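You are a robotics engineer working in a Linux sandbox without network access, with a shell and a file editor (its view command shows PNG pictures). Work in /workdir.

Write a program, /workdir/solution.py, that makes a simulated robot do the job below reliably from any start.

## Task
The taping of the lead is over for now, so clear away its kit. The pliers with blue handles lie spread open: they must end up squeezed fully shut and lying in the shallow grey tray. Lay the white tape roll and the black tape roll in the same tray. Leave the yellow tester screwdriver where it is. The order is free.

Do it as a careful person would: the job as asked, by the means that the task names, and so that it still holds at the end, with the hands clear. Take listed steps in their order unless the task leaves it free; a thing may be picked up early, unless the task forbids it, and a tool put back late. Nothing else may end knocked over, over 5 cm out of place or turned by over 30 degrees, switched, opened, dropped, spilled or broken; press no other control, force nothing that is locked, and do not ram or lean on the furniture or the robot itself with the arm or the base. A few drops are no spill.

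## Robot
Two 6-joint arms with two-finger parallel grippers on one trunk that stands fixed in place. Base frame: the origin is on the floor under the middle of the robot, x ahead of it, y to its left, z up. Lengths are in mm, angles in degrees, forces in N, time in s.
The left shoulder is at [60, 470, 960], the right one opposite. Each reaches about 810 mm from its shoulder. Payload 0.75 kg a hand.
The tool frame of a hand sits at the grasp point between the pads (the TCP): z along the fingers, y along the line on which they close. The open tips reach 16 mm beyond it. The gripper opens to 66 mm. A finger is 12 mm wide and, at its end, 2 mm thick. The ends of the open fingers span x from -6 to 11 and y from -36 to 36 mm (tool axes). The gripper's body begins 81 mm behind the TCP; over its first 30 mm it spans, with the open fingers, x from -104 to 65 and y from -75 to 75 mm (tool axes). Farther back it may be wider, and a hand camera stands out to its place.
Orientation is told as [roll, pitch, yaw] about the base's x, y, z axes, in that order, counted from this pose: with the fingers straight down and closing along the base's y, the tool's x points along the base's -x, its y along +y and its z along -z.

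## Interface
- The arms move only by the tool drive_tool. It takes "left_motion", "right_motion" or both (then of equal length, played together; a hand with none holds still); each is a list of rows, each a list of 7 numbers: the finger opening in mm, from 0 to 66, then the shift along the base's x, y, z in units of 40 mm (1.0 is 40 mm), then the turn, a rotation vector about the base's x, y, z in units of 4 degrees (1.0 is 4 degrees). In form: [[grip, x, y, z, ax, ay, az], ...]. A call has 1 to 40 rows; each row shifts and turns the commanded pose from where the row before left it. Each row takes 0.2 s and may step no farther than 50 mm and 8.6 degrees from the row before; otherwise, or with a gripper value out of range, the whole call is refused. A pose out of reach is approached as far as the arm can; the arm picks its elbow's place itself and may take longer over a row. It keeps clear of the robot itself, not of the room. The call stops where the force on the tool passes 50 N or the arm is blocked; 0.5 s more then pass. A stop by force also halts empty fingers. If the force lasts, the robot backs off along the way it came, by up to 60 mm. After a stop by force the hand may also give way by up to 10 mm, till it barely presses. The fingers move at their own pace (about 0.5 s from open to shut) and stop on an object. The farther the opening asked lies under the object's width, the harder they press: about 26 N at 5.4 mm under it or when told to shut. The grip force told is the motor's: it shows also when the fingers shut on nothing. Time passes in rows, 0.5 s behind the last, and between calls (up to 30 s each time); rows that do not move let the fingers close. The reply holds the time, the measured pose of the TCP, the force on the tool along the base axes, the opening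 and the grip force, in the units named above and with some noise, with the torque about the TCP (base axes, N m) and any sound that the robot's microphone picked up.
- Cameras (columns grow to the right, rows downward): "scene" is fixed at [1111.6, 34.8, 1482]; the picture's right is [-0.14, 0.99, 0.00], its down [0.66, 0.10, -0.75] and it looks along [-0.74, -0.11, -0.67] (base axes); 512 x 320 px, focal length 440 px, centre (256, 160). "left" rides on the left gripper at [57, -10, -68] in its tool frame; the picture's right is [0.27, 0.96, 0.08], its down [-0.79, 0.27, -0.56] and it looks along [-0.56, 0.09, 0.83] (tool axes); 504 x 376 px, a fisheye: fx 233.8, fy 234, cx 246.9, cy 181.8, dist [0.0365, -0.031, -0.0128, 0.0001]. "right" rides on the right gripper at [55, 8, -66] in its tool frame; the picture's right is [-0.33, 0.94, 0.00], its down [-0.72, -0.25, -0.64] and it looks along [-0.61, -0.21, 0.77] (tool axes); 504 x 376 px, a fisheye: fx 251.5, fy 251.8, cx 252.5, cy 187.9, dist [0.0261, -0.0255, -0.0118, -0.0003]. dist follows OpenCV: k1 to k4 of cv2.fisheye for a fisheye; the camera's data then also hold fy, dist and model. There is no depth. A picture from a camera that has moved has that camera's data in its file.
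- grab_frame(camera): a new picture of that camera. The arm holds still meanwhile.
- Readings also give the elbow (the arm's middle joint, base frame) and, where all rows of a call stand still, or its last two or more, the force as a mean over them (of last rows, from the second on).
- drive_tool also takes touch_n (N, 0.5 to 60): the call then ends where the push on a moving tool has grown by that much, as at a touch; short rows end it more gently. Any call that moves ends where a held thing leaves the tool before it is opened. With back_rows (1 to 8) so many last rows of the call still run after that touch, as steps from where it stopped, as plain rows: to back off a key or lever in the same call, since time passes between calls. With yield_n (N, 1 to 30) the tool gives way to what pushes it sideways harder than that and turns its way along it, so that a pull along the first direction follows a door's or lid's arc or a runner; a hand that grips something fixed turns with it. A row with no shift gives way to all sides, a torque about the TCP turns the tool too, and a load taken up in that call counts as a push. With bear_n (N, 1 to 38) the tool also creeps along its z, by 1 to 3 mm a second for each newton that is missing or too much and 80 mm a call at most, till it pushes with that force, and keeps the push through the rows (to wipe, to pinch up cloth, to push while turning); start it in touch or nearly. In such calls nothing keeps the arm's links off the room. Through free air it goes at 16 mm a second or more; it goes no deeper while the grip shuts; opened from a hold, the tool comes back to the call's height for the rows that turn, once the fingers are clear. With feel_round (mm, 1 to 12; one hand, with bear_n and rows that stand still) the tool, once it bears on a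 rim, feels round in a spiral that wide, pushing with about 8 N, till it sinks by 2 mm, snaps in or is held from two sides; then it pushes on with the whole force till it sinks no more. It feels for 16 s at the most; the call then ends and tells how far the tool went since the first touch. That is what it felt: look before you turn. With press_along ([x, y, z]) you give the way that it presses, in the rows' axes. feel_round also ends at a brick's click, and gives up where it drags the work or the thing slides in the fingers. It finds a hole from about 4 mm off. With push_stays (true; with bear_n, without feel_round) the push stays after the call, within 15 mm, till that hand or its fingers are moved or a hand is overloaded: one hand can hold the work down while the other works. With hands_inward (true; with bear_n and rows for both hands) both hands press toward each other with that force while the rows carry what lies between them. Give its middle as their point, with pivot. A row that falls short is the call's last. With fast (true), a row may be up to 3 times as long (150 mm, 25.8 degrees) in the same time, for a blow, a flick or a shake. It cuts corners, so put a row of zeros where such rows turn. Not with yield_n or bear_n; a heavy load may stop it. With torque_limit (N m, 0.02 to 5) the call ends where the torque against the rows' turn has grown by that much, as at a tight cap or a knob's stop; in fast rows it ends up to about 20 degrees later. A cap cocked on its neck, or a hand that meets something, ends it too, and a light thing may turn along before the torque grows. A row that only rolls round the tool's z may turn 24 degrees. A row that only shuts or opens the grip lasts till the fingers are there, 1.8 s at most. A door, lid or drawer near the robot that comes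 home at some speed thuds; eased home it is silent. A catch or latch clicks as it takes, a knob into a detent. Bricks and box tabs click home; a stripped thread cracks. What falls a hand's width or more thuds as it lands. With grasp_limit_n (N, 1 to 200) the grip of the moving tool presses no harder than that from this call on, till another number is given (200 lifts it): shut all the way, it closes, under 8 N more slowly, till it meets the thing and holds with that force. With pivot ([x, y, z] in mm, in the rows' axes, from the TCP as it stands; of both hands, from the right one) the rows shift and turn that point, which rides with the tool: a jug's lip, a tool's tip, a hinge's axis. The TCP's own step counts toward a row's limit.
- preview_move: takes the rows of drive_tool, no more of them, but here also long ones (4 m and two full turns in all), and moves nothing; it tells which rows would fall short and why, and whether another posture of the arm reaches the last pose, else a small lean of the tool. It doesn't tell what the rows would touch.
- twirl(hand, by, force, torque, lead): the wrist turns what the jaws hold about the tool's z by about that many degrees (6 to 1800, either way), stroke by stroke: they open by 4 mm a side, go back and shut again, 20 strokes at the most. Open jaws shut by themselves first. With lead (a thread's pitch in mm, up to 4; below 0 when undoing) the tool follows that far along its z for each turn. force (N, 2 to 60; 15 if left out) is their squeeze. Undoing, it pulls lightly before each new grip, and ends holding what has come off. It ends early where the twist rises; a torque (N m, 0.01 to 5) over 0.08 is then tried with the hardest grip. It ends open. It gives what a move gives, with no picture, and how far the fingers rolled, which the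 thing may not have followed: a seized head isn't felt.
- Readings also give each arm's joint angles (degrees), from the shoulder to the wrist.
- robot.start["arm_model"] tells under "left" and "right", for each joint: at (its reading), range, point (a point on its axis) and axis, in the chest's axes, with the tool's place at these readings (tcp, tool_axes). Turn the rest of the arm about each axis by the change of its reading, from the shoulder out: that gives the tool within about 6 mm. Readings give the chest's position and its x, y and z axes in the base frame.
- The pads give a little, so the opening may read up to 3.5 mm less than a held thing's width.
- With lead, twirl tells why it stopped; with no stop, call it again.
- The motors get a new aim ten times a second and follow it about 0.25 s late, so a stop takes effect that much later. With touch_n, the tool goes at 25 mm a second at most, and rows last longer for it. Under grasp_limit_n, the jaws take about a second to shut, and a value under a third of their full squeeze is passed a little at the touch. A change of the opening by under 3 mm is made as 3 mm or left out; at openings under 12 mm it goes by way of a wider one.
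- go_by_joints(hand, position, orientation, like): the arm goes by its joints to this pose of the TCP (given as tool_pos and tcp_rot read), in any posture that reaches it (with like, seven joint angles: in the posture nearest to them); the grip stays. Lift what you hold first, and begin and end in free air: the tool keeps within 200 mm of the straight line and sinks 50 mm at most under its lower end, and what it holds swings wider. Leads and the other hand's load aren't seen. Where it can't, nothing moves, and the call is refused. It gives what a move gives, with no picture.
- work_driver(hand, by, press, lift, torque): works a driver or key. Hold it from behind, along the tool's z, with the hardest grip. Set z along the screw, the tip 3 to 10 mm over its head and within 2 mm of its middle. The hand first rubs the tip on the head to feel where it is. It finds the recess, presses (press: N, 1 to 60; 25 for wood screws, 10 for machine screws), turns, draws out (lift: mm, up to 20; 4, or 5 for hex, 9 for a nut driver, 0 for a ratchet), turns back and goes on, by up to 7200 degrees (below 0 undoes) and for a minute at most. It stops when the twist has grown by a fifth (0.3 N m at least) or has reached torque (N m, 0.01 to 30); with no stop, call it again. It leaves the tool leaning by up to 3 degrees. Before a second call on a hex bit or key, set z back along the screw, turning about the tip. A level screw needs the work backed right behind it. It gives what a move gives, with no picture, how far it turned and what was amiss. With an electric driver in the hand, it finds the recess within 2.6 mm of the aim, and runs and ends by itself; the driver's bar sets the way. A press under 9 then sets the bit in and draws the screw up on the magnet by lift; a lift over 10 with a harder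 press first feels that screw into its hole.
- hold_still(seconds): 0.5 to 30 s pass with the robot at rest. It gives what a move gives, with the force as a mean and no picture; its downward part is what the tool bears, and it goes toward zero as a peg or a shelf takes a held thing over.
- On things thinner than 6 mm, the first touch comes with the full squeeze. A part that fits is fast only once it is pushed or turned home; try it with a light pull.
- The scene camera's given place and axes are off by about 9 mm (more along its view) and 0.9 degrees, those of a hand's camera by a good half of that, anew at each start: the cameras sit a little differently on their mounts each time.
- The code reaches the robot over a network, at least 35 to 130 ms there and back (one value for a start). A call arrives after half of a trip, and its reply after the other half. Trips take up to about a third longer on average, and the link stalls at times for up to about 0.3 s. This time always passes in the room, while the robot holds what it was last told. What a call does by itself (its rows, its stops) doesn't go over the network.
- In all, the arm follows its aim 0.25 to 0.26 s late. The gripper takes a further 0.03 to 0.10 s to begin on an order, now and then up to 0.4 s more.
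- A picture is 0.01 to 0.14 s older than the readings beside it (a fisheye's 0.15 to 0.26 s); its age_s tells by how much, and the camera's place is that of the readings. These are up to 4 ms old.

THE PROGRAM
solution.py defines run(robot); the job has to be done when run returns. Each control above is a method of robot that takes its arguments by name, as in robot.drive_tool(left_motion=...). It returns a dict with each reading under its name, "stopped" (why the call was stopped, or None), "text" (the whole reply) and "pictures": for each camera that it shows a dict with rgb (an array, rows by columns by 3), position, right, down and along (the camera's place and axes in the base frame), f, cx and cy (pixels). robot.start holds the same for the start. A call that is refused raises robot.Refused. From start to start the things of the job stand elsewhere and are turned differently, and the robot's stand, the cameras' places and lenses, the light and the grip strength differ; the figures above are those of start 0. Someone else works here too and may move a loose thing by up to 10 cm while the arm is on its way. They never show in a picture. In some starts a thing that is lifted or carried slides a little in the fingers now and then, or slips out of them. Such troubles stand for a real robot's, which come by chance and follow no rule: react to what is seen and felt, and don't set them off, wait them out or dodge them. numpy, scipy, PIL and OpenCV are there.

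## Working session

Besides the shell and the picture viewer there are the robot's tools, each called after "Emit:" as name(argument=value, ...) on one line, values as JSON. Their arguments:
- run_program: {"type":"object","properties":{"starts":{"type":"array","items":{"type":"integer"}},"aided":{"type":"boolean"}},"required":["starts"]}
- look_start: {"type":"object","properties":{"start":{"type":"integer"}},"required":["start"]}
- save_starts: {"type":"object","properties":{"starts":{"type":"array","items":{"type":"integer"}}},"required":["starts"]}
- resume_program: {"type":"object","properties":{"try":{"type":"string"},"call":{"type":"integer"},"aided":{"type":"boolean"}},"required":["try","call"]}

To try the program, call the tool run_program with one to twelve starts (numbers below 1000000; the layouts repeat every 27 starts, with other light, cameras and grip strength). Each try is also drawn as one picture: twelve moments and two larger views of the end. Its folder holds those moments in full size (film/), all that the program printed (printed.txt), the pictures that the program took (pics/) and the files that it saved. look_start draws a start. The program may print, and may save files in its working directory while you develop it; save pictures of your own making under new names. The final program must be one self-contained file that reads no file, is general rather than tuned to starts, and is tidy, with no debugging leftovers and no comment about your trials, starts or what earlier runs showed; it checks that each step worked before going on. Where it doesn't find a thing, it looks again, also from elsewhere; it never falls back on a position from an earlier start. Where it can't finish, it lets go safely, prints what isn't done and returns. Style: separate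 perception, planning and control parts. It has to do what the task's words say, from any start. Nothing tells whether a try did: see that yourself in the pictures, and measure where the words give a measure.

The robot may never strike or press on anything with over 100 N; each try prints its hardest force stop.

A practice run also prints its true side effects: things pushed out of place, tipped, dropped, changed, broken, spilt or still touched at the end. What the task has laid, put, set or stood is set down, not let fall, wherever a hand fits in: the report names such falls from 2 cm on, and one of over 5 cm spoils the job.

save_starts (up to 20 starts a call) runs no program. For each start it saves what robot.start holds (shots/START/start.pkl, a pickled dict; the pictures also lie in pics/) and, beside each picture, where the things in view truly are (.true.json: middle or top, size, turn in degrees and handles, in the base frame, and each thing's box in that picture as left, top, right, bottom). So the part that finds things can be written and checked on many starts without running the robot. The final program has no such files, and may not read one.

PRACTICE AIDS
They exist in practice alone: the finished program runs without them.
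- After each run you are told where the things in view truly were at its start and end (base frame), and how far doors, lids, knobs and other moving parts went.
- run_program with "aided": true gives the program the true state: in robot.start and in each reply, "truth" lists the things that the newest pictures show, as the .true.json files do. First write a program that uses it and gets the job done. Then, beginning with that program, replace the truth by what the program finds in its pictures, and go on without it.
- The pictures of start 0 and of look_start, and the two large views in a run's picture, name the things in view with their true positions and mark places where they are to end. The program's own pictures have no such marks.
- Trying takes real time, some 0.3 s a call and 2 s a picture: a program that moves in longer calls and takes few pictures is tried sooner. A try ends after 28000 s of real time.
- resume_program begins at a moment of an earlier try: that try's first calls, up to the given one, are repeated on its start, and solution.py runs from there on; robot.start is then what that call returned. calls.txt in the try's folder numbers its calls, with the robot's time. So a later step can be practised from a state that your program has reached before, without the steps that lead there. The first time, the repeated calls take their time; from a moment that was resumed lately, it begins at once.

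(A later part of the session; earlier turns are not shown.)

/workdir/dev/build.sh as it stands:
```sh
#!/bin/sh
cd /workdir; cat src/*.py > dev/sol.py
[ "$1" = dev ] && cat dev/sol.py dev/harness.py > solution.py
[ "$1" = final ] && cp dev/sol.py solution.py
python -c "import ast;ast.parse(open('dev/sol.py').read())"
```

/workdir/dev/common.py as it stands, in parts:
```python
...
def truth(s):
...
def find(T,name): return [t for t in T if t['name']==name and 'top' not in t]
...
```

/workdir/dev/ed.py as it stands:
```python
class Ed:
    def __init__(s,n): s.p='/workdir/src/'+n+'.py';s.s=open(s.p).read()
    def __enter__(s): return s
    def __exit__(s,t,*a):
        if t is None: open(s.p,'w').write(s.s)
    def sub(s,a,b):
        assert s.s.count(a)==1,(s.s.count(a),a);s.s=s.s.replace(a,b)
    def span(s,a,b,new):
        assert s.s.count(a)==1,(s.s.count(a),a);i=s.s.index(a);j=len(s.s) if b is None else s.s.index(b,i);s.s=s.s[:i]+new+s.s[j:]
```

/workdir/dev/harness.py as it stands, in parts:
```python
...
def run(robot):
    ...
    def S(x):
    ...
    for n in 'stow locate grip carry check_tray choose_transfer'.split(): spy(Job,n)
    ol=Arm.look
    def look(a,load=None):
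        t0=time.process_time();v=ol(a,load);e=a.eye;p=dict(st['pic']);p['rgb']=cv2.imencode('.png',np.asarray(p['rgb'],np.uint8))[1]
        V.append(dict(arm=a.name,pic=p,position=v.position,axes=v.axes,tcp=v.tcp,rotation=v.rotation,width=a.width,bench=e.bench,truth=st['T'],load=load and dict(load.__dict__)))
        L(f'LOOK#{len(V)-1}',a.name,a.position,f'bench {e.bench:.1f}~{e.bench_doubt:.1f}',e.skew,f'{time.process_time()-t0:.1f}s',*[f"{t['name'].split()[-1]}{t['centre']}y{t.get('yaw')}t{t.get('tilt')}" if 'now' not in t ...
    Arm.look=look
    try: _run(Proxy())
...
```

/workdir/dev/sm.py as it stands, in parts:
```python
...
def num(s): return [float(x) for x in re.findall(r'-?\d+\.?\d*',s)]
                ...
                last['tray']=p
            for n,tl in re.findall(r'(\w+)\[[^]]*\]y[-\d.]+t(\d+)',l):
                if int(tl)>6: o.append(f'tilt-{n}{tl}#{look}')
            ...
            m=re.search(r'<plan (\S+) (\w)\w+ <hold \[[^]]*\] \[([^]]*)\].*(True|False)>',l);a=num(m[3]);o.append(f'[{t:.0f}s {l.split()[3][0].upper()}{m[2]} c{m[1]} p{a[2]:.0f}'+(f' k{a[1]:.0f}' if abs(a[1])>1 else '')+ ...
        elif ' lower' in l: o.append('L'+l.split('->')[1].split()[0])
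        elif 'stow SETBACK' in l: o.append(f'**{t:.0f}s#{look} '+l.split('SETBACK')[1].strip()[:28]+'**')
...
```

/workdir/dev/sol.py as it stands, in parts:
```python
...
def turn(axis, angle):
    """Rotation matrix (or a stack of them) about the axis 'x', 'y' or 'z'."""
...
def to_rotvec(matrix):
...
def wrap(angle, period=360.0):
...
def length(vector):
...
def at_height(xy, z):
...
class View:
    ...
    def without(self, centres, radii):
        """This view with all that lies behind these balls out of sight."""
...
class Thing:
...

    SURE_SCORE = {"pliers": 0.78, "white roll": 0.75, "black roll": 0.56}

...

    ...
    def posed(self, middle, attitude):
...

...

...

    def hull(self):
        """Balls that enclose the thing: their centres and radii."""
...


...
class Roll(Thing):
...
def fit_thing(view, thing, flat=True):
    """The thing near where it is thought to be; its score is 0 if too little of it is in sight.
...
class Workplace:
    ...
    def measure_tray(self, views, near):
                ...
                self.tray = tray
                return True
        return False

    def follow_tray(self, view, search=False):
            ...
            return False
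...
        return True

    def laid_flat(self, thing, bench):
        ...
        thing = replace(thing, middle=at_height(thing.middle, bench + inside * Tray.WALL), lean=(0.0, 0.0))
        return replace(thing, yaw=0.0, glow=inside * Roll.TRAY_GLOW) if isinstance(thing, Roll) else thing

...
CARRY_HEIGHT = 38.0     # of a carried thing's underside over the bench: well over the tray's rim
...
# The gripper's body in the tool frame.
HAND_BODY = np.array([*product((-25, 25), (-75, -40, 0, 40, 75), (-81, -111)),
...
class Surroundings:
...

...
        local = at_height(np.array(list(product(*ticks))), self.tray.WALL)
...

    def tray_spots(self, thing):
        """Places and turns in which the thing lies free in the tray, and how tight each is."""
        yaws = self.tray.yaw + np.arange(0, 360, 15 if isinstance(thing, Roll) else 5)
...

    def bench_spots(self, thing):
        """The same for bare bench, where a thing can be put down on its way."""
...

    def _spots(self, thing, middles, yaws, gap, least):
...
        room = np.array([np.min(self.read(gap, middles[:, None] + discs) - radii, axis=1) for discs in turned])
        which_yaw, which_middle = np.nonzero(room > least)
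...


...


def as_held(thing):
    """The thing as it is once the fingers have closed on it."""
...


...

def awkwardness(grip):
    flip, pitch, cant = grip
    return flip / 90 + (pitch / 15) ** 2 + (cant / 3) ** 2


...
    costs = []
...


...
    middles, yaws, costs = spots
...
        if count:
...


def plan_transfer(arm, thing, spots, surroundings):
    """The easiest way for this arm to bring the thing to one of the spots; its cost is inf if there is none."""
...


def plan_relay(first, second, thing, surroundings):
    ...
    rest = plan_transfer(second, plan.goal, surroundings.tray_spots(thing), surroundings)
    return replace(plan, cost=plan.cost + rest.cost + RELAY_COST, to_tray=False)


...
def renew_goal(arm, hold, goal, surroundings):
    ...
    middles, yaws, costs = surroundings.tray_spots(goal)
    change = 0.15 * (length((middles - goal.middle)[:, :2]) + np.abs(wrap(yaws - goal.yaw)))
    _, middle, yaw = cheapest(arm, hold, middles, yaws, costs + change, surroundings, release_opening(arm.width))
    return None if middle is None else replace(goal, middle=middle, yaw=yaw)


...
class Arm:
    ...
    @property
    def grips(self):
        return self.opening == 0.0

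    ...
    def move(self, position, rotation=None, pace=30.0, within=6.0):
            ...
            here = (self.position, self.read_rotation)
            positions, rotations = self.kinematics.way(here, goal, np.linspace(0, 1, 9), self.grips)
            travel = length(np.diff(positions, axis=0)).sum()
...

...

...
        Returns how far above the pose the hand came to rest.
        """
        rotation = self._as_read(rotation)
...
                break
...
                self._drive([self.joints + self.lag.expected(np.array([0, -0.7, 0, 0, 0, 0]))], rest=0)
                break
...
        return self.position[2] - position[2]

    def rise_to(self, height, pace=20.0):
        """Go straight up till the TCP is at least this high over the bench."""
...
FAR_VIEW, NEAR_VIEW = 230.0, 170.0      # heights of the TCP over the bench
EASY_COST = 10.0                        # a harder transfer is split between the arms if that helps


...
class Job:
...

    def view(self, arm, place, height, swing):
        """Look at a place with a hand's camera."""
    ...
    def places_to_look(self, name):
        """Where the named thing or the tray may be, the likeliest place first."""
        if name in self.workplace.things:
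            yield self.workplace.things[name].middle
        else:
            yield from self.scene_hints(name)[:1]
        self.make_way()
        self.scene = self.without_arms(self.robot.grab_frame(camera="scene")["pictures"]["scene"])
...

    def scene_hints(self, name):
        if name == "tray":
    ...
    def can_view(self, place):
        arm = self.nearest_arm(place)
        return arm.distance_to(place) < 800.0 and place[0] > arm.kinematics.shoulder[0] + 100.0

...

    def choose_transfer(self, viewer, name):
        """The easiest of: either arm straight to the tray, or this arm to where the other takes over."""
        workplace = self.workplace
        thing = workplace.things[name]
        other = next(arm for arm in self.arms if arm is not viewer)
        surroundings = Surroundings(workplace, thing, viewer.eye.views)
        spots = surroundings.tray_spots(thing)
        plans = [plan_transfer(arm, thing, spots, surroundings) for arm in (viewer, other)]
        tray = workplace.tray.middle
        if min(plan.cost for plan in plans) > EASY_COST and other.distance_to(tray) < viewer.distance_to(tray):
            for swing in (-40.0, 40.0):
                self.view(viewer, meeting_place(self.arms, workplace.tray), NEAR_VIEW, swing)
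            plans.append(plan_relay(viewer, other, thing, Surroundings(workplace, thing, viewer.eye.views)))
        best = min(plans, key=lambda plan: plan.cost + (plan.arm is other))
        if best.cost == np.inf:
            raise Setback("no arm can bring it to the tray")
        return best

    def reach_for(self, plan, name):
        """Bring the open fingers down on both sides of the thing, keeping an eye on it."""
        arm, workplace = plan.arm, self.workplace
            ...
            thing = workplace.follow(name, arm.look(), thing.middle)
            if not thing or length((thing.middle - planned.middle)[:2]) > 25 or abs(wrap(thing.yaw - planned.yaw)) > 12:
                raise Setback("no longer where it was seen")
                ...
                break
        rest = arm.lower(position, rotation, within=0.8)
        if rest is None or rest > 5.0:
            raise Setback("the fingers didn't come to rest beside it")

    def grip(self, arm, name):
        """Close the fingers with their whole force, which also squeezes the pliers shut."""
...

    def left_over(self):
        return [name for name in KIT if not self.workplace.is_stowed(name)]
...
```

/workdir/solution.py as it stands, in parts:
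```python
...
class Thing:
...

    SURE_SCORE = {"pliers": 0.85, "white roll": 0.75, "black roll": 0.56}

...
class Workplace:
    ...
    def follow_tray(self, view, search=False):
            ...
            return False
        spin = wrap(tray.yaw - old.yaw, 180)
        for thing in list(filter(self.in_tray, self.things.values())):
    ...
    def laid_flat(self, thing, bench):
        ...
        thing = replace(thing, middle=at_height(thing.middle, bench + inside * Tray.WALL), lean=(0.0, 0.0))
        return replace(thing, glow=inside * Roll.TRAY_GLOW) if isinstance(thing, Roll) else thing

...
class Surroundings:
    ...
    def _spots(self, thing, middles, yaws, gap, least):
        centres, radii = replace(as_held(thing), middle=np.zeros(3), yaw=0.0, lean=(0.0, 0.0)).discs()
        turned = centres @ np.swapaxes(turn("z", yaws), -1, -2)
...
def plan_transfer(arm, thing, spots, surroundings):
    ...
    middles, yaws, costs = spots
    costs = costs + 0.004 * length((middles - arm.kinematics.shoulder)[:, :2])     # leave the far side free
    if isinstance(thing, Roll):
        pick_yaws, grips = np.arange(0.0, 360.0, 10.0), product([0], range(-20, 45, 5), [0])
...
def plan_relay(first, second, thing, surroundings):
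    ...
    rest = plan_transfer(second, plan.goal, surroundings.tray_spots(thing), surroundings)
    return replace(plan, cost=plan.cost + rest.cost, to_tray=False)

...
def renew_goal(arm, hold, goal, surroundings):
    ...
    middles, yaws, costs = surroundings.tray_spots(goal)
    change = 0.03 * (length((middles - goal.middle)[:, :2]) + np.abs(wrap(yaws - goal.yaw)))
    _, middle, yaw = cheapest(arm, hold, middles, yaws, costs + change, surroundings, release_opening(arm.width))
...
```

View /workdir/out/vw.png

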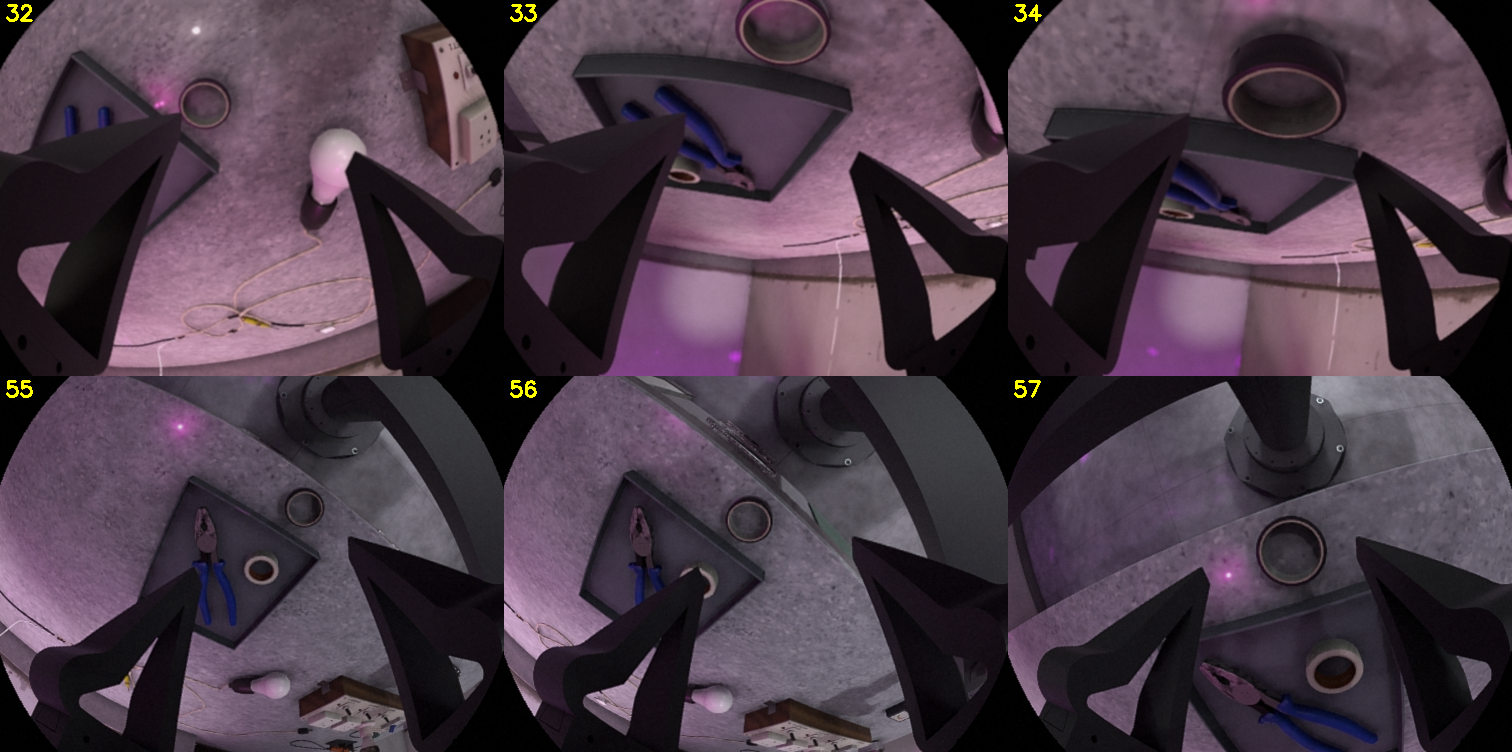

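```bash
cd /workdir/dev && export OMP_NUM_THREADS=1 OPENBLAS_NUM_THREADS=1 && python - <<'E'
from ed import Ed
with Ed('f_control') as e:
    e.span("    def lower(self","    def rise_to",'''    def lower(self, position, rotation):
        """Sink toward a pose, and past it, till something bears the hand; then ease off.

        Each joint keeps one direction, for it would jump if it were reversed.
        Returns how far above the pose the hand came to rest.
        """
        rotation = self._as_read(rotation)
        start, drop = self.joints, max(self.position[2] - position[2], 10.0)
        travel = self.kinematics.joints(self._within_reach(position, rotation), rotation) - start
        directions = np.sign(travel) * (np.abs(travel) > 0.15)
        lead, least = self.command - start, self.lag.expected(0.6 * directions)
        lead = np.where(directions * (least - lead) > 0, least, lead)
        depth, above, stalls = 0.0, drop, 0
        while depth < drop + 30.0:
            far, before = above > 10.0, self.joints
            depth += 3.5 if far else 2.5
            aim = start + travel * depth / drop
            if not self._drive([aim + lead], rest=0):
                break
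            stalls = stalls + 1 if self.position[2] - position[2] > above - 1.0 else 0
            above = self.position[2] - position[2]
            if stalls > 1 and above - (drop - depth) > (7.5 if far else 3.5):
                self._drive([self.joints + self.lag.expected(np.array([0, -0.7, 0, 0, 0, 0]))], rest=0)
                break
            driven = (directions * (self.joints - before) > 0.05) | (directions * (aim - self.joints) > 0)
            lead += 0.7 * far * driven * (aim - self.joints)
        return self.position[2] - position[2]

''')
with Ed('d_things') as e:
    e.sub("""    def hull(self):""",'''    def taken_along(self, old_tray, tray):
        """The thing where it is after the tray that it lies in has moved."""
        spin = tray.yaw - old_tray.yaw
        middle = tray.middle + turn("z", spin) @ (self.middle - old_tray.middle)
        return replace(self, middle=middle, yaw=self.yaw + spin)

    def distance_to(self, other):
        """How far any part of it lies from the same part of the other."""
        return length(self.discs()[0] - other.discs()[0]).max()

    def hull(self):''')
    e.span("        spin = wrap(tray.yaw - old.yaw, 180)","        return True\n\n    def laid_flat","""        self.tray = replace(tray, yaw=old.yaw + wrap(tray.yaw - old.yaw, 180))
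        self.things = {name: thing.taken_along(old, self.tray) if old.room(thing.middle) > 0 else thing
                       for name, thing in self.things.items()}
""")
    e.sub("replace(thing, glow=inside * Roll.TRAY_GLOW)","replace(thing, yaw=0.0, glow=inside * Roll.TRAY_GLOW)")
    e.sub('{"pliers": 0.85,','{"pliers": 0.78,')
with Ed('e_plan') as e:
    e.sub("# The gripper's body","RELAY_COST = 8.0        # of putting a thing down on the way, for the other arm to take over\n# The gripper's body")
    e.span("    def tray_spots(self, thing):","    def bench_spots",'''    def tray_places(self, step):
        ticks = [np.arange(-(half // step), half // step + 1) * step for half in self.tray.size / 2 - 25]
        local = at_height(np.array(list(product(*ticks))), self.tray.WALL)
        return self.tray.middle + local @ turn("z", self.tray.yaw).T

    def tray_spots(self, thing):
        """Places and turns in which the thing lies free in the tray, and how tight each is."""
        yaws = self.tray.yaw + np.arange(0, 360, 15 if isinstance(thing, Roll) else 5)
        return self._spots(thing, self.tray_places(6), yaws, np.minimum(self.low_gap, self.tray.room(self.grid)), 4)

''')
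    e.span("        centres, radii = replace(as_held(thing), middle=np.zeros(3)","def as_held",'''        turned, radii = footprints(thing, yaws)
        room = np.array([np.min(self.read(gap, middles[:, None] + discs) - radii, axis=1) for discs in turned])
        which_yaw, which_middle = np.nonzero(room > least)
        return middles[which_middle], yaws[which_yaw], beyond(-room[room > least], -least - 12, 3)


def footprints(thing, yaws):
    """The discs of the held thing, from its middle, at each of these turns; and their radii."""
    centres, radii = as_held(thing).posed(np.zeros(3), np.eye(3)).discs()
    return centres @ np.swapaxes(turn("z", yaws), -1, -2), radii


''')
    e.sub('''    costs = costs + 0.004 * length((middles - arm.kinematics.shoulder)[:, :2])     # leave the far side free
''','')
    e.sub('''
    def awkwardness(grip):
        flip, pitch, cant = grip
        return flip / 90 + (pitch / 15) ** 2 + (cant / 3) ** 2

''','')
    e.sub('''def plan_transfer(arm''','''def awkwardness(grip):
    flip, pitch, cant = grip
    return flip / 90 + (pitch / 15) ** 2 + (cant / 3) ** 2


def roll_costs(arm, places, surroundings):
    """How hard it is for the arm to lay a roll at each of these places."""
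    roll = Roll(name="white roll", middle=places[0])
    costs = []
    for pitch, yaw in product((0, 15, 25, 35), range(0, 360, 20)):
        position, rotation = Hold.astride(roll, 0, pitch, 0).pose(places, np.full(len(places), yaw))
        costs.append(awkwardness((0, pitch, 0)) + arm.strain(position, rotation)
                     + surroundings.hand_cost(arm, position, rotation, release_opening(grip_width(roll))))
    room = surroundings.read(surroundings.low_gap, places) - roll.radius
    return np.min(costs, axis=0) + beyond(-room, -16, 3)


def leaving_room(spots, thing, later_arms, arms, surroundings):
    """The spots, each dearer by how hard it leaves the work for the arms that are yet to bring a roll."""
    middles, yaws, costs = spots
    places = surroundings.tray_places(12)
    discs, radii = footprints(thing, yaws)
    gaps = np.array([np.min(length((discs[:, ::3] + middles[:, None] - place)[..., :2]) - radii[::3], axis=1)
                     for place in places]) - Roll.USUAL_RADIUS
    between = beyond(-length(places[:, None] - places), -2 * Roll.USUAL_RADIUS - 22, 4)
    direct = {arm: roll_costs(arm, places, surroundings) for arm in arms}
    otherwise = np.minimum(np.min(list(direct.values()), axis=0), 100.0) + RELAY_COST
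    total = np.zeros_like(gaps)
    for count, arm in enumerate(later_arms):
        if count:
            total = np.array([np.min(total + row[:, None], axis=0) for row in between])
        total += np.minimum(direct[arm], otherwise)[:, None] + beyond(-gaps, -24, 4)
    extra = total.min(axis=0)
    return middles, yaws, costs + extra - extra.min(initial=np.inf)


def plan_transfer(arm''')
    e.sub("cost=plan.cost + rest.cost,","cost=plan.cost + rest.cost + RELAY_COST,")
    e.sub("change = 0.03 *","change = 0.15 *")
E
./build.sh; cat t14.py
```

```text
# offline planner check on true layouts
from common import *
from sol import *
import sys,time
from multiprocessing import Pool
class R: pass
def one(s):
    for k in range(4):
        T=truth(s+27*k)
        if len(find(T,'insulating tape roll'))==2 and find(T,'pliers handle'): break
    r=R();r.start=load(s+27*k);tr=find(T,'bench tray')[0];z=tr['foot_top_z'][0]
    arms=[Arm(r,h,z) for h in HANDS];W=Workplace();W.tray=Tray(at_height(tr['centre'],z),tr['yaw']+90,np.array(tr['size'][1::-1])-4)
    P=find(T,'combination pliers')[0];H=find(T,'pliers handle')[0];sc=P['size'][0]/205;y=P['yaw']+12.5
    W.things['pliers']=Pliers(middle=at_height(H['pivot'][:2]+40*sc*heading(y),z),yaw=y,scale=sc,spread=25.)
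    for n,t in zip(Roll.LOOKS,sorted(find(T,'insulating tape roll'),key=lambda r:r['size'][0])): W.things[n]=Roll(name=n,middle=at_height(t['centre'],z),scale=t['size'][0]/49)
    im=np.full((330,440,3),255,np.uint8);c0=W.tray.middle
    px=lambda p:(int(220-(p[1]-c0[1])/2.2),int(165-(p[0]-c0[0])/2.2))
    cv2.polylines(im,[np.array([px(c) for c in W.tray.corners()])],True,(0,0,0))
    def draw(t,col):
        for c,rad in zip(*t.discs()): cv2.circle(im,px(c),int(rad/2.2),col,-1)
    o=f'{s} z{z:.0f}';t0=time.time()
    for n in KIT:
        t=W.things[n];S=Surroundings(W,t);sp=S.tray_spots(t);a,b=sorted(arms,key=lambda a:a.distance_to(t.middle))
        pl=[plan_transfer(x,t,sp,S) for x in (a,b)];d=min(p.cost for p in pl)
        if d>EASY_COST and b.distance_to(c0)<a.distance_to(c0):
            S.bare=(W.tray.room(S.grid)<-10)&(S.grid[...,0]>250)&(length(S.grid-meeting_place(arms,W.tray))<200);pl.append(plan_relay(a,b,t,S))
        p=min(pl,key=lambda p:p.cost+(p.arm is b));draw(t,(180,180,180))
        if p.cost==np.inf: o+=f' | {n[0]} INF';continue
        e=lambda p:Rotation.from_matrix(p.hold.rotation@FINGERS_DOWN).as_euler('ZXY',degrees=True).round().astype(int)
        o+=f' | {n[0]} {p.arm.name[0]} {p.cost:.1f} {e(p)}'
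        if not p.to_tray: draw(p.goal,(0,200,0));p=plan_transfer(b,p.goal,sp,S);o+=f' RELAY(vs {d:.0f}) {p.cost:.1f} {e(p)}'
        c,rad=p.goal.discs();o+=f' m{np.min(np.minimum(S.read(S.low_gap,c),W.tray.room(c))-rad):.0f}'
        if n=='pliers': o+=f' turn {wrap(p.goal.yaw-t.yaw):.0f}'
        W.things[n]=p.goal;draw(p.goal,(255,0,0) if p.arm.name=='left' else (0,0,255))
    cv2.putText(im,str(s),(4,20),0,.7,(0,0,0));im[-1]=0;im[:,-1]=0
    return o+f' {time.time()-t0:.0f}s',im
ims=[]
for o,im in Pool(2).imap(one,range(27)): print(o,flush=True);ims.append(cv2.resize(im,None,fx=.7,fy=.7,interpolation=cv2.INTER_AREA))
sheet(ims,6,'/workdir/out/plans.png')
```

```bash
cd /workdir && for d in runs/009_* runs/010_*; do echo -n "$d "; grep -E 'fit_tray|find_tray| carry' $d/log.txt | awk '/fit_tray/{a=$(NF-2)$(NF-1)} /find_tray/{a=a"/"$(NF-2)$(NF-1)} / carry/{printf "%s ",a}'; echo; done | sed 's/sc//g;s/>//g'
```

```text
runs/009_start1 0.63n4 0.73n3 0.63n2 0.58n2 
runs/009_start2 0.59n2 0.72n4 0.76n4 
runs/009_start3 0.60n2 0.76n4 0.68n2 
runs/010_start0 0.63n3 0.75n4 0.68n3 
runs/010_start10 0.64n2 0.60n4 0.00n1/-None 0.62n2 
runs/010_start4 0.63n3 0.71n4 0.73n2 0.65n3 
runs/010_start5 0.74n3 0.79n3 0.67n3 
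runs/010_start6 0.62n3 0.68n4 0.00n2/-None 
runs/010_start7 0.68n3 0.72n3 0.00n1/-None 0.70n2 0.00n1/-None 0.00n1/-None 0.77n3 
runs/010_start8 0.73n4 0.78n4 
runs/010_start9 0.78n3 0.76n4 
```

```bash
cd /workdir/dev && export OMP_NUM_THREADS=1 OPENBLAS_NUM_THREADS=1 && python - <<'E'
from ed import Ed
with Ed('g_job') as e:
    e.sub("EASY_COST = 10.0                        # a harder transfer is split between the arms if that helps\n","")
    e.sub("""            arm = self.nearest_arm(place)
            if self.examine(arm, name, place):""","""            arm = self.arm_for(place)
            if self.examine(arm, name, place):""")
    e.sub("""    def view(self, arm""",'''    def arm_for(self, place):
        """The arm that serves the tray if it reaches this place too, else the one nearest to it."""
        arm = self.nearest_arm(self.workplace.tray.middle)
        return arm if arm.distance_to(place) < 630.0 else self.nearest_arm(place)

    def view(self, arm''')
    e.span("    def choose_transfer","    def reach_for",'''    def choose_transfer(self, viewer, name):
        """The easiest of: either arm straight to the tray, or one arm to where the other takes over."""
        workplace = self.workplace
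        thing = workplace.things[name]
        surroundings = Surroundings(workplace, thing, viewer.eye.views)
        later_arms = [self.arm_for(place) for roll in self.left_over() if roll not in (name, "pliers")
                      for place in self.likeliest(roll)]
        spots = leaving_room(surroundings.tray_spots(thing), thing, later_arms, self.arms, surroundings)
        plans = [plan_transfer(arm, thing, spots, surroundings) for arm in self.arms]
        if min(plan.cost for plan in plans) > 2 * RELAY_COST:
            second, first = sorted(self.arms, key=lambda arm: arm.distance_to(workplace.tray.middle))
            for swing in (-40.0, 40.0):
                self.view(viewer, meeting_place(self.arms, workplace.tray), NEAR_VIEW, swing)
            plans.append(plan_relay(first, second, thing, Surroundings(workplace, thing, viewer.eye.views)))
        best = min(plans, key=lambda plan: plan.cost + (plan.arm is not viewer))
        if best.cost == np.inf:
            raise Setback("no arm can bring it to the tray")
        return best

''')
    e.sub("length((thing.middle - planned.middle)[:2]) > 25 or abs(wrap(thing.yaw - planned.yaw)) > 12:","thing.distance_to(planned) > 25.0:")
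    e.sub("""        rest = arm.lower(position, rotation, within=0.8)
        if rest is None or rest > 5.0:
""","""        if arm.lower(position, rotation) > 7.0:
""")
    e.span("    def grip(self","    def left_over",'''    def grip(self, plan, name):
        """Close the fingers with their whole force, which also squeezes the pliers shut; returns the load."""
        arm, thing = plan.arm, self.workplace.things[name]
        self.workplace.lose(thing)
        arm.set_fingers(0.0)
        if abs(arm.width - grip_width(thing)) > 12.0:
            self.let_go(arm)
            raise Setback("the grip failed")
        if isinstance(thing, Roll):
            return replace(thing, yaw=plan.pick_yaw)
        return replace(as_held(self.workplace.follow(name, arm.look()) or thing), scale=thing.scale)

    def feel_load(self, arm, load, hold):
        """Note where the load is now, and make sure that the fingers still have it."""
        self.workplace.lose(hold.carried(load, arm.position, arm.rotation))
        if abs(arm.width - grip_width(load)) > 12.0:
            arm.set_fingers(0.0)
        if not arm.holds_something:
            arm.rise_to(NEAR_VIEW - 50.0)
            raise Setback("slipped out of the fingers")

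    def carry(self, arm, load, hold, goal):
        """Lift the load and bring it over its goal, looking after each leg; returns the hold and the goal."""
        workplace = self.workplace
        load, to_tray = hold.carried(load, arm.position, arm.rotation), workplace.in_tray(goal)
        pose = hold.pose(at_height(load.middle, arm.eye.bench + CARRY_HEIGHT), load.yaw)
        for _ in range(12):
            arm.move(*pose, pace=16.0, within=3.0)
            self.feel_load(arm, load, hold)
            view = arm.look(hold.carried(load, arm.position, arm.rotation))
            load = hold.carried(load, arm.position, arm.rotation)
            seen = as_held(fit_thing(view, load, flat=False))
            if seen.is_sure and seen.distance_to(load) > 8.0:
                load, hold = seen, Hold.of(seen, arm.position, arm.rotation)
            if to_tray:
                tray = workplace.tray
                workplace.follow_tray(view.without(*load.hull()), search=workplace.in_tray(load))
                goal = renew_goal(arm, hold, goal.taken_along(tray, workplace.tray), Surroundings(workplace, load))
            pose = hold.pose(at_height(goal.middle, view.bench + CARRY_HEIGHT), goal.yaw)
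            shift, spin = length(pose[0] - arm.position), length(to_rotvec(pose[1] @ arm.rotation.T))
            if shift < 10.0 and spin < 6.0:
                break
            legs = np.ceil(max(shift / 130.0, spin / 70.0))
            pose = [part[0] for part in arm.kinematics.way((arm.position, arm.rotation), pose, [1 / legs], loaded=True)]
        arm.move(*pose, pace=16.0, within=3.0)
        self.feel_load(arm, load, hold)
        return hold, goal

    def deliver(self, plan, load):
        """Lay the load at its goal or, if something lies in the way there, back where it came from."""
        arm, hold = plan.arm, Hold.of(load, plan.arm.position, plan.arm.rotation)
        for goal in (plan.goal, load):
            hold, goal = self.carry(arm, load, hold, goal)
            goal = replace(self.workplace.laid_flat(goal, arm.eye.bench), yaw=goal.yaw)
            above = arm.lower(*hold.pose(goal.middle, goal.yaw))
            self.feel_load(arm, load, hold)
            if above < 12.0:
                break
        self.let_go(arm)

    @staticmethod
    def let_go(arm):
        arm.set_fingers(release_opening(arm.width))
        arm.rise_to(60.0, pace=10.0)

    def stow(self, name):
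        """One try at bringing the thing to the tray, or at least nearer to it."""
        viewer = self.locate(name)
        if self.workplace.is_stowed(name):
            return
        plan = self.choose_transfer(viewer, name)
        if plan.arm is not viewer and not self.examine(plan.arm, name, self.workplace.things[name].middle):
            raise Setback("no longer where it was seen")
        self.reach_for(plan, name)
        self.deliver(plan, self.grip(plan, name))
        if plan.to_tray:
            self.check_tray(plan.arm)

''')
    e.sub("""        if name in self.workplace.things:
            yield self.workplace.things[name].middle
        else:
            yield from self.scene_hints(name)[:1]
""","""        yield from self.likeliest(name)
""")
    e.sub("""    def scene_hints(self""",'''    def likeliest(self, name):
        """The place where it was last seen, as a list that is empty if it never was."""
        return [self.workplace.things[name].middle] if name in self.workplace.things else self.scene_hints(name)[:1]

    def scene_hints(self''')
with Ed('f_control') as e:
    e.sub("""    def grips(self):
        return self.opening == 0.0""","""    def holds_something(self):
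        return self.opening == 0.0 and self.width > 3.0""")
    e.s=e.s.replace("self.grips","self.holds_something")
s=open('t14.py').read()
s=s.replace("sp=S.tray_spots(t);","af=lambda p:(lambda a:a if a.distance_to(p)<630 else min(arms,key=lambda a:a.distance_to(p)))(min(arms,key=lambda a:a.distance_to(c0)));sp=leaving_room(S.tray_spots(t),t,[af(W.things[k].middle) for k in KIT[KIT.index(n)+1:]],arms,S);").replace("EASY_COST","16")
open('t14.py','w').write(s)
E
./build.sh dev; python t14.py | sed 's/  */ /g;s/\[ */[/g'
```

```text
0 z783 | p r 2.3 [0 0 -20] m15 turn 68 | w l 0.8 [0 0 -10] m15 | b l 1.5 [0 0 -15] m16 2s
1 z685 | p r 2.0 [0 0 0] m13 turn 86 | w l 0.2 [0 0 -5] m15 | b l 0.0 [0 0 0] m21 1s
2 z811 | p r 1.3 [0 0 -10] m14 turn 8 | w l 0.0 [0 0 0] m18 | b l 0.0 [0 0 0] m18 2s
3 z854 | p r 0.5 [0 0 0] m18 turn 138 | w r 0.1 [0 0 0] m17 | b l 7.4 [0 0 -30] m22 2s
4 z817 | p r 0.8 [0 0 0] m15 turn 76 | w l 0.6 [0 0 -10] m22 | b l 2.0 [0 0 -20] m15 2s
5 z832 | p r 2.7 [0 0 -15] m13 turn 84 | w l 0.0 [0 0 0] m17 | b l 0.0 [0 0 0] m18 2s
6 z763 | p r 0.2 [0 0 0] m18 turn 8 | w r 3.1 [0 0 -25] m19 | b r 9.3 [0 0 -40] m16 2s
7 z777 | p r 3.3 [0 0 -5] m13 turn 90 | w l 2.7 [0 0 -20] m15 | b l 1.1 [0 0 -15] m22 2s
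8 z762 | p l 9.1 [0 -6 -25] m17 turn -62 | w l 0.1 [0 0 0] m19 | b l 0.0 [0 0 0] m19 2s
9 z850 | p r 3.8 [0 0 -25] m15 turn -116 | w l 0.0 [0 0 0] m18 | b l 0.1 [0 0 0] m16 2s
10 z766 | p r 3.9 [0 0 0] m14 turn 84 | w r 4.6 [0 0 -30] m19 | b l 2.1 [0 0 -20] m14 2s
11 z745 | p r 7.1 [0 0 0] m17 turn 132 | w r 3.0 [0 0 -25] m18 | b l 1.4 [0 0 -15] m17 2s
12 z781 | p r 3.3 [0 0 5] m12 turn 130 | w l 0.4 [0 0 -5] m15 | b l 0.0 [0 0 0] m15 1s
13 z780 | p r 5.2 [0 0 -25] m15 turn 130 | w l 0.0 [0 0 0] m17 | b l 0.0 [0 0 0] m21 2s
14 z771 | p r 1.5 [0 0 -10] m14 turn 50 | w l 0.8 [0 0 -10] m19 | b l 1.2 [0 0 -15] m14 2s
15 z760 | p l 14.0 [0 -9 -5] m17 turn -82 | w l 0.1 [0 0 0] m23 | b l 0.1 [0 0 0] m22 2s
16 z697 | p r 4.0 [0 0 -15] m13 turn 74 | w l 0.0 [0 0 0] m16 | b l 0.0 [0 0 0] m20 1s
17 z700 | p r 2.7 [0 0 0] m16 turn -102 | w l 0.9 [0 0 -10] m19 | b l 0.0 [0 0 0] m20 1s
18 z752 | p r 0.4 [0 0 0] m15 turn -14 | w l 1.0 [0 0 -10] m16 | b l 1.3 [0 0 -15] m17 2s
19 z691 | p r 5.6 [0 0 5] m12 turn 142 | w l 0.7 [0 0 -5] m20 | b l 1.0 [0 0 -10] m13 2s
20 z714 | p r 14.1 [0 6 0] m18 turn 14 | w r 0.0 [0 0 0] m20 | b l 4.1 [0 0 -25] m21 2s
21 z849 | p r 2.2 [0 0 -20] m15 turn -18 | w l 0.4 [0 0 -5] m18 | b l 1.3 [0 0 -15] m17 2s
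22 z749 | p r 0.8 [0 0 10] m17 turn -86 | w r 0.1 [0 0 0] m16 | b l 3.7 [0 0 -25] m29 2s
23 z766 | p r 2.3 [0 0 -15] m16 turn 74 | w l 3.6 [0 0 -15] m14 | b l 3.6 [0 0 -25] m16 2s
24 z696 | p r 3.0 [0 0 0] m12 turn 74 | w l 0.0 [0 0 0] m16 | b l 0.1 [0 0 0] m18 1s
25 z821 | p r 1.0 [0 0 0] m14 turn -124 | w l 0.8 [0 0 -5] m20 | b l 2.0 [0 0 -20] m15 2s
26 z714 | p r 2.6 [0 0 0] m17 turn 120 | w l 7.7 [0 0 -20] m20 | b l 8.4 [0 0 0] RELAY(vs 47) 0.2 [0 0 -5] m19 2s
```

View /workdir/out/plans.png

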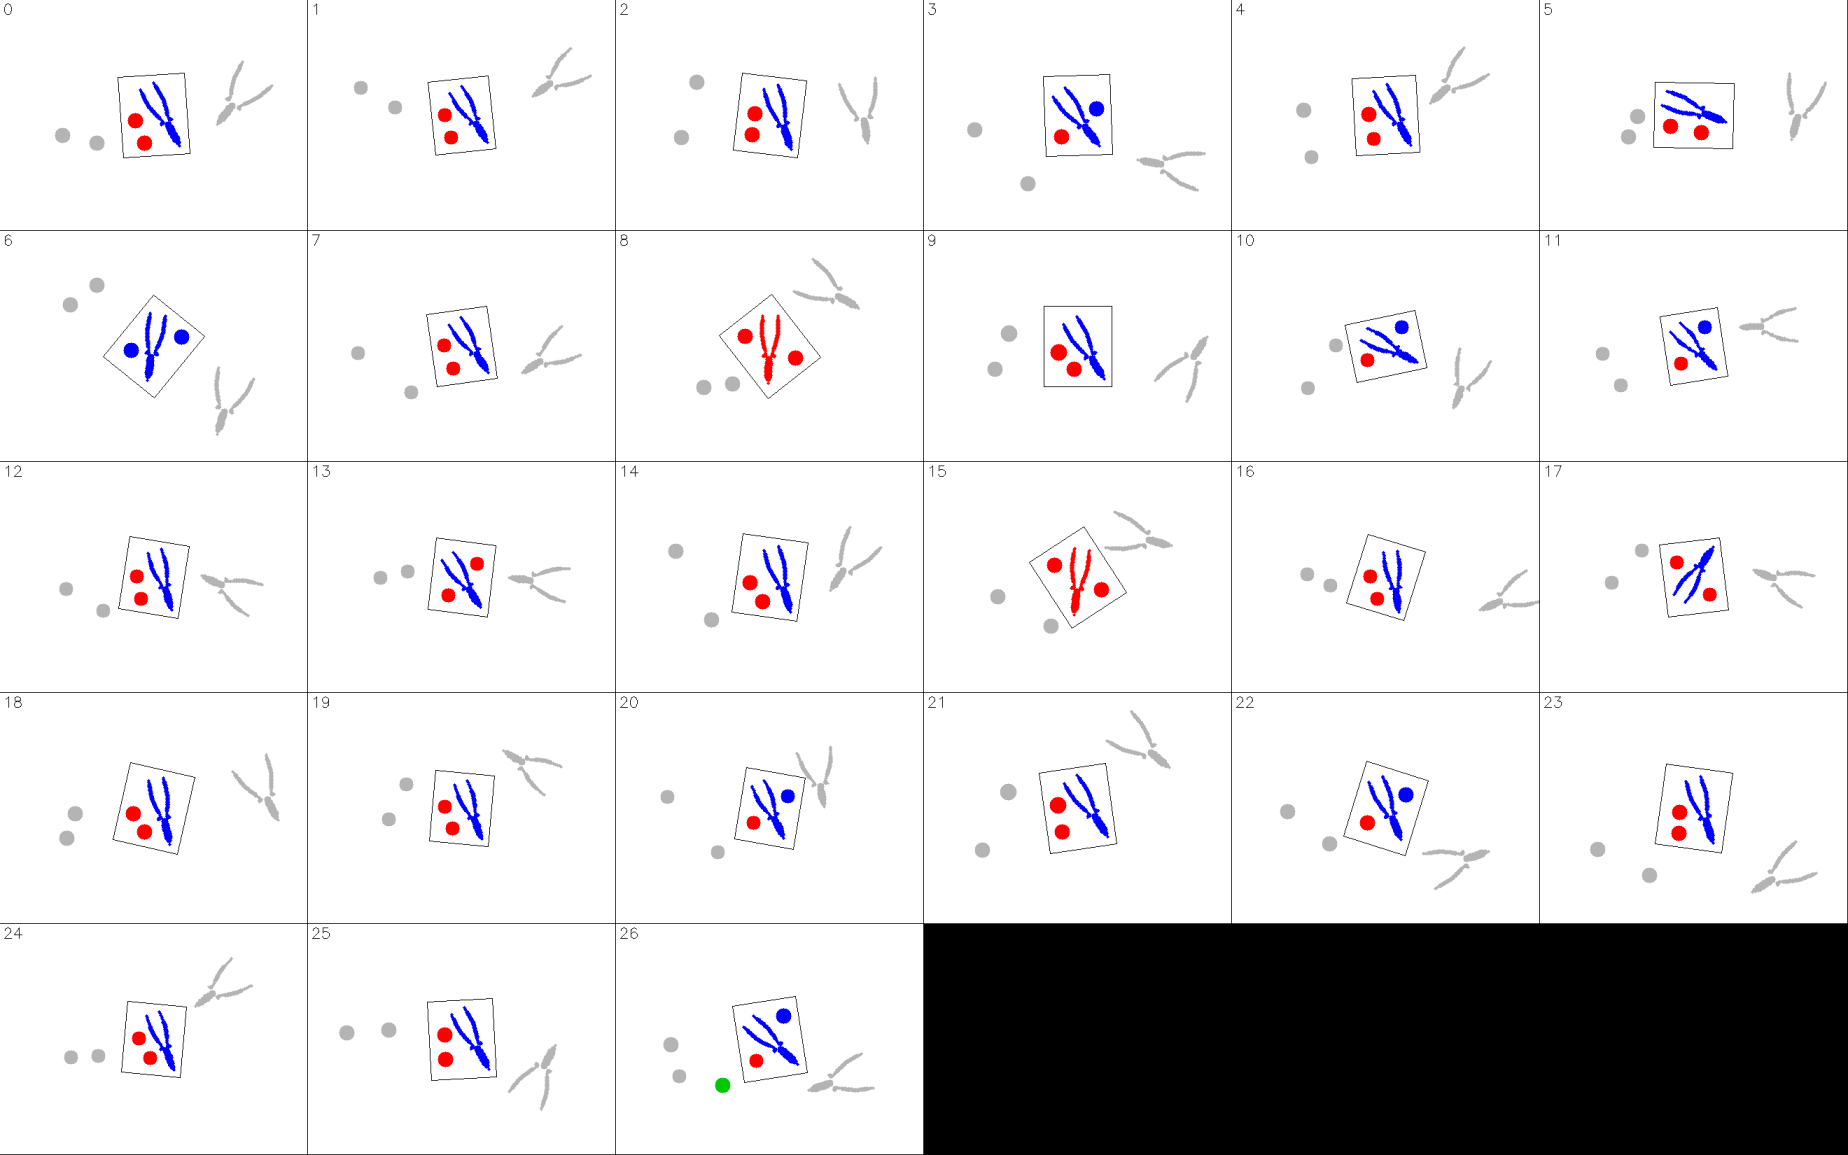

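```bash
cd /workdir/dev && python - <<'E'
from ed import Ed
with Ed('e_plan') as e:
    e.sub("return None if middle is None else replace(goal","return goal if middle is None else replace(goal")
s=open('sm.py').read()
s=s.replace("""            for n,tl in""","""            for n,pp in re.findall(r' (pliers|W|B)\\[([^]]*)\\]',l):
                p=np.array(num(pp))
                if n in last and np.linalg.norm(p-last[n])>6 and n[0].upper()!=last.get('held'): o.append(f'MOVED-{n}{np.linalg.norm(p-last[n]):.0f}#{look}')
                last[n]=p
            for n,tl in""")
s=s.replace("""        elif ' lower' in l: o.append""","""        elif ' locate' in l: last['cur']=l.split()[2][0].upper();last['held']=None
        elif ' lower' in l: last['held']=last['cur'];o.append""")
open('sm.py','w').write(s)
s=open('harness.py').read()
s=s.replace("""*[f"{t['name'].split()[-1]}{t['centre']}y""","""*[f"{N(t)}{t['centre']}y""")
s=s.replace("    ol=Arm.look\n","""    ol=Arm.look
    def N(t):
        if 'roll' not in t['name']: return t['name'].split()[-1]
        sizes=st.setdefault('sizes',set());sizes|={tuple(x['size']) for x in st['T']+(robot.start.get('truth') or []) if 'roll' in x['name'] and 'size' in x}
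        return 'roll' if len(sizes)!=2 else 'WB'[sorted(sizes).index(tuple(t['size']))]
""")
open('harness.py','w').write(s)
E
./build.sh dev; python -c "
from common import *
print(find(truth(1),'insulating tape roll'))"
```

```text
[{'name': 'insulating tape roll', 'centre': [366.0, 147.0, 693.0], 'size': [46.0, 46.0, 16.0], 'yaw': 16.0, 'tilt': 0, 'foot_top_z': [685.0, 701.0], 'box': [369, 221, 393, 243]}, {'name': 'insulating tape roll', 'centre': [427.0, 254.0, 693.0], 'size': [48.0, 48.0, 16.0], 'yaw': 114.0, 'tilt': 0, 'foot_top_z': [685.0, 701.0], 'box': [426, 246, 453, 270]}]
```

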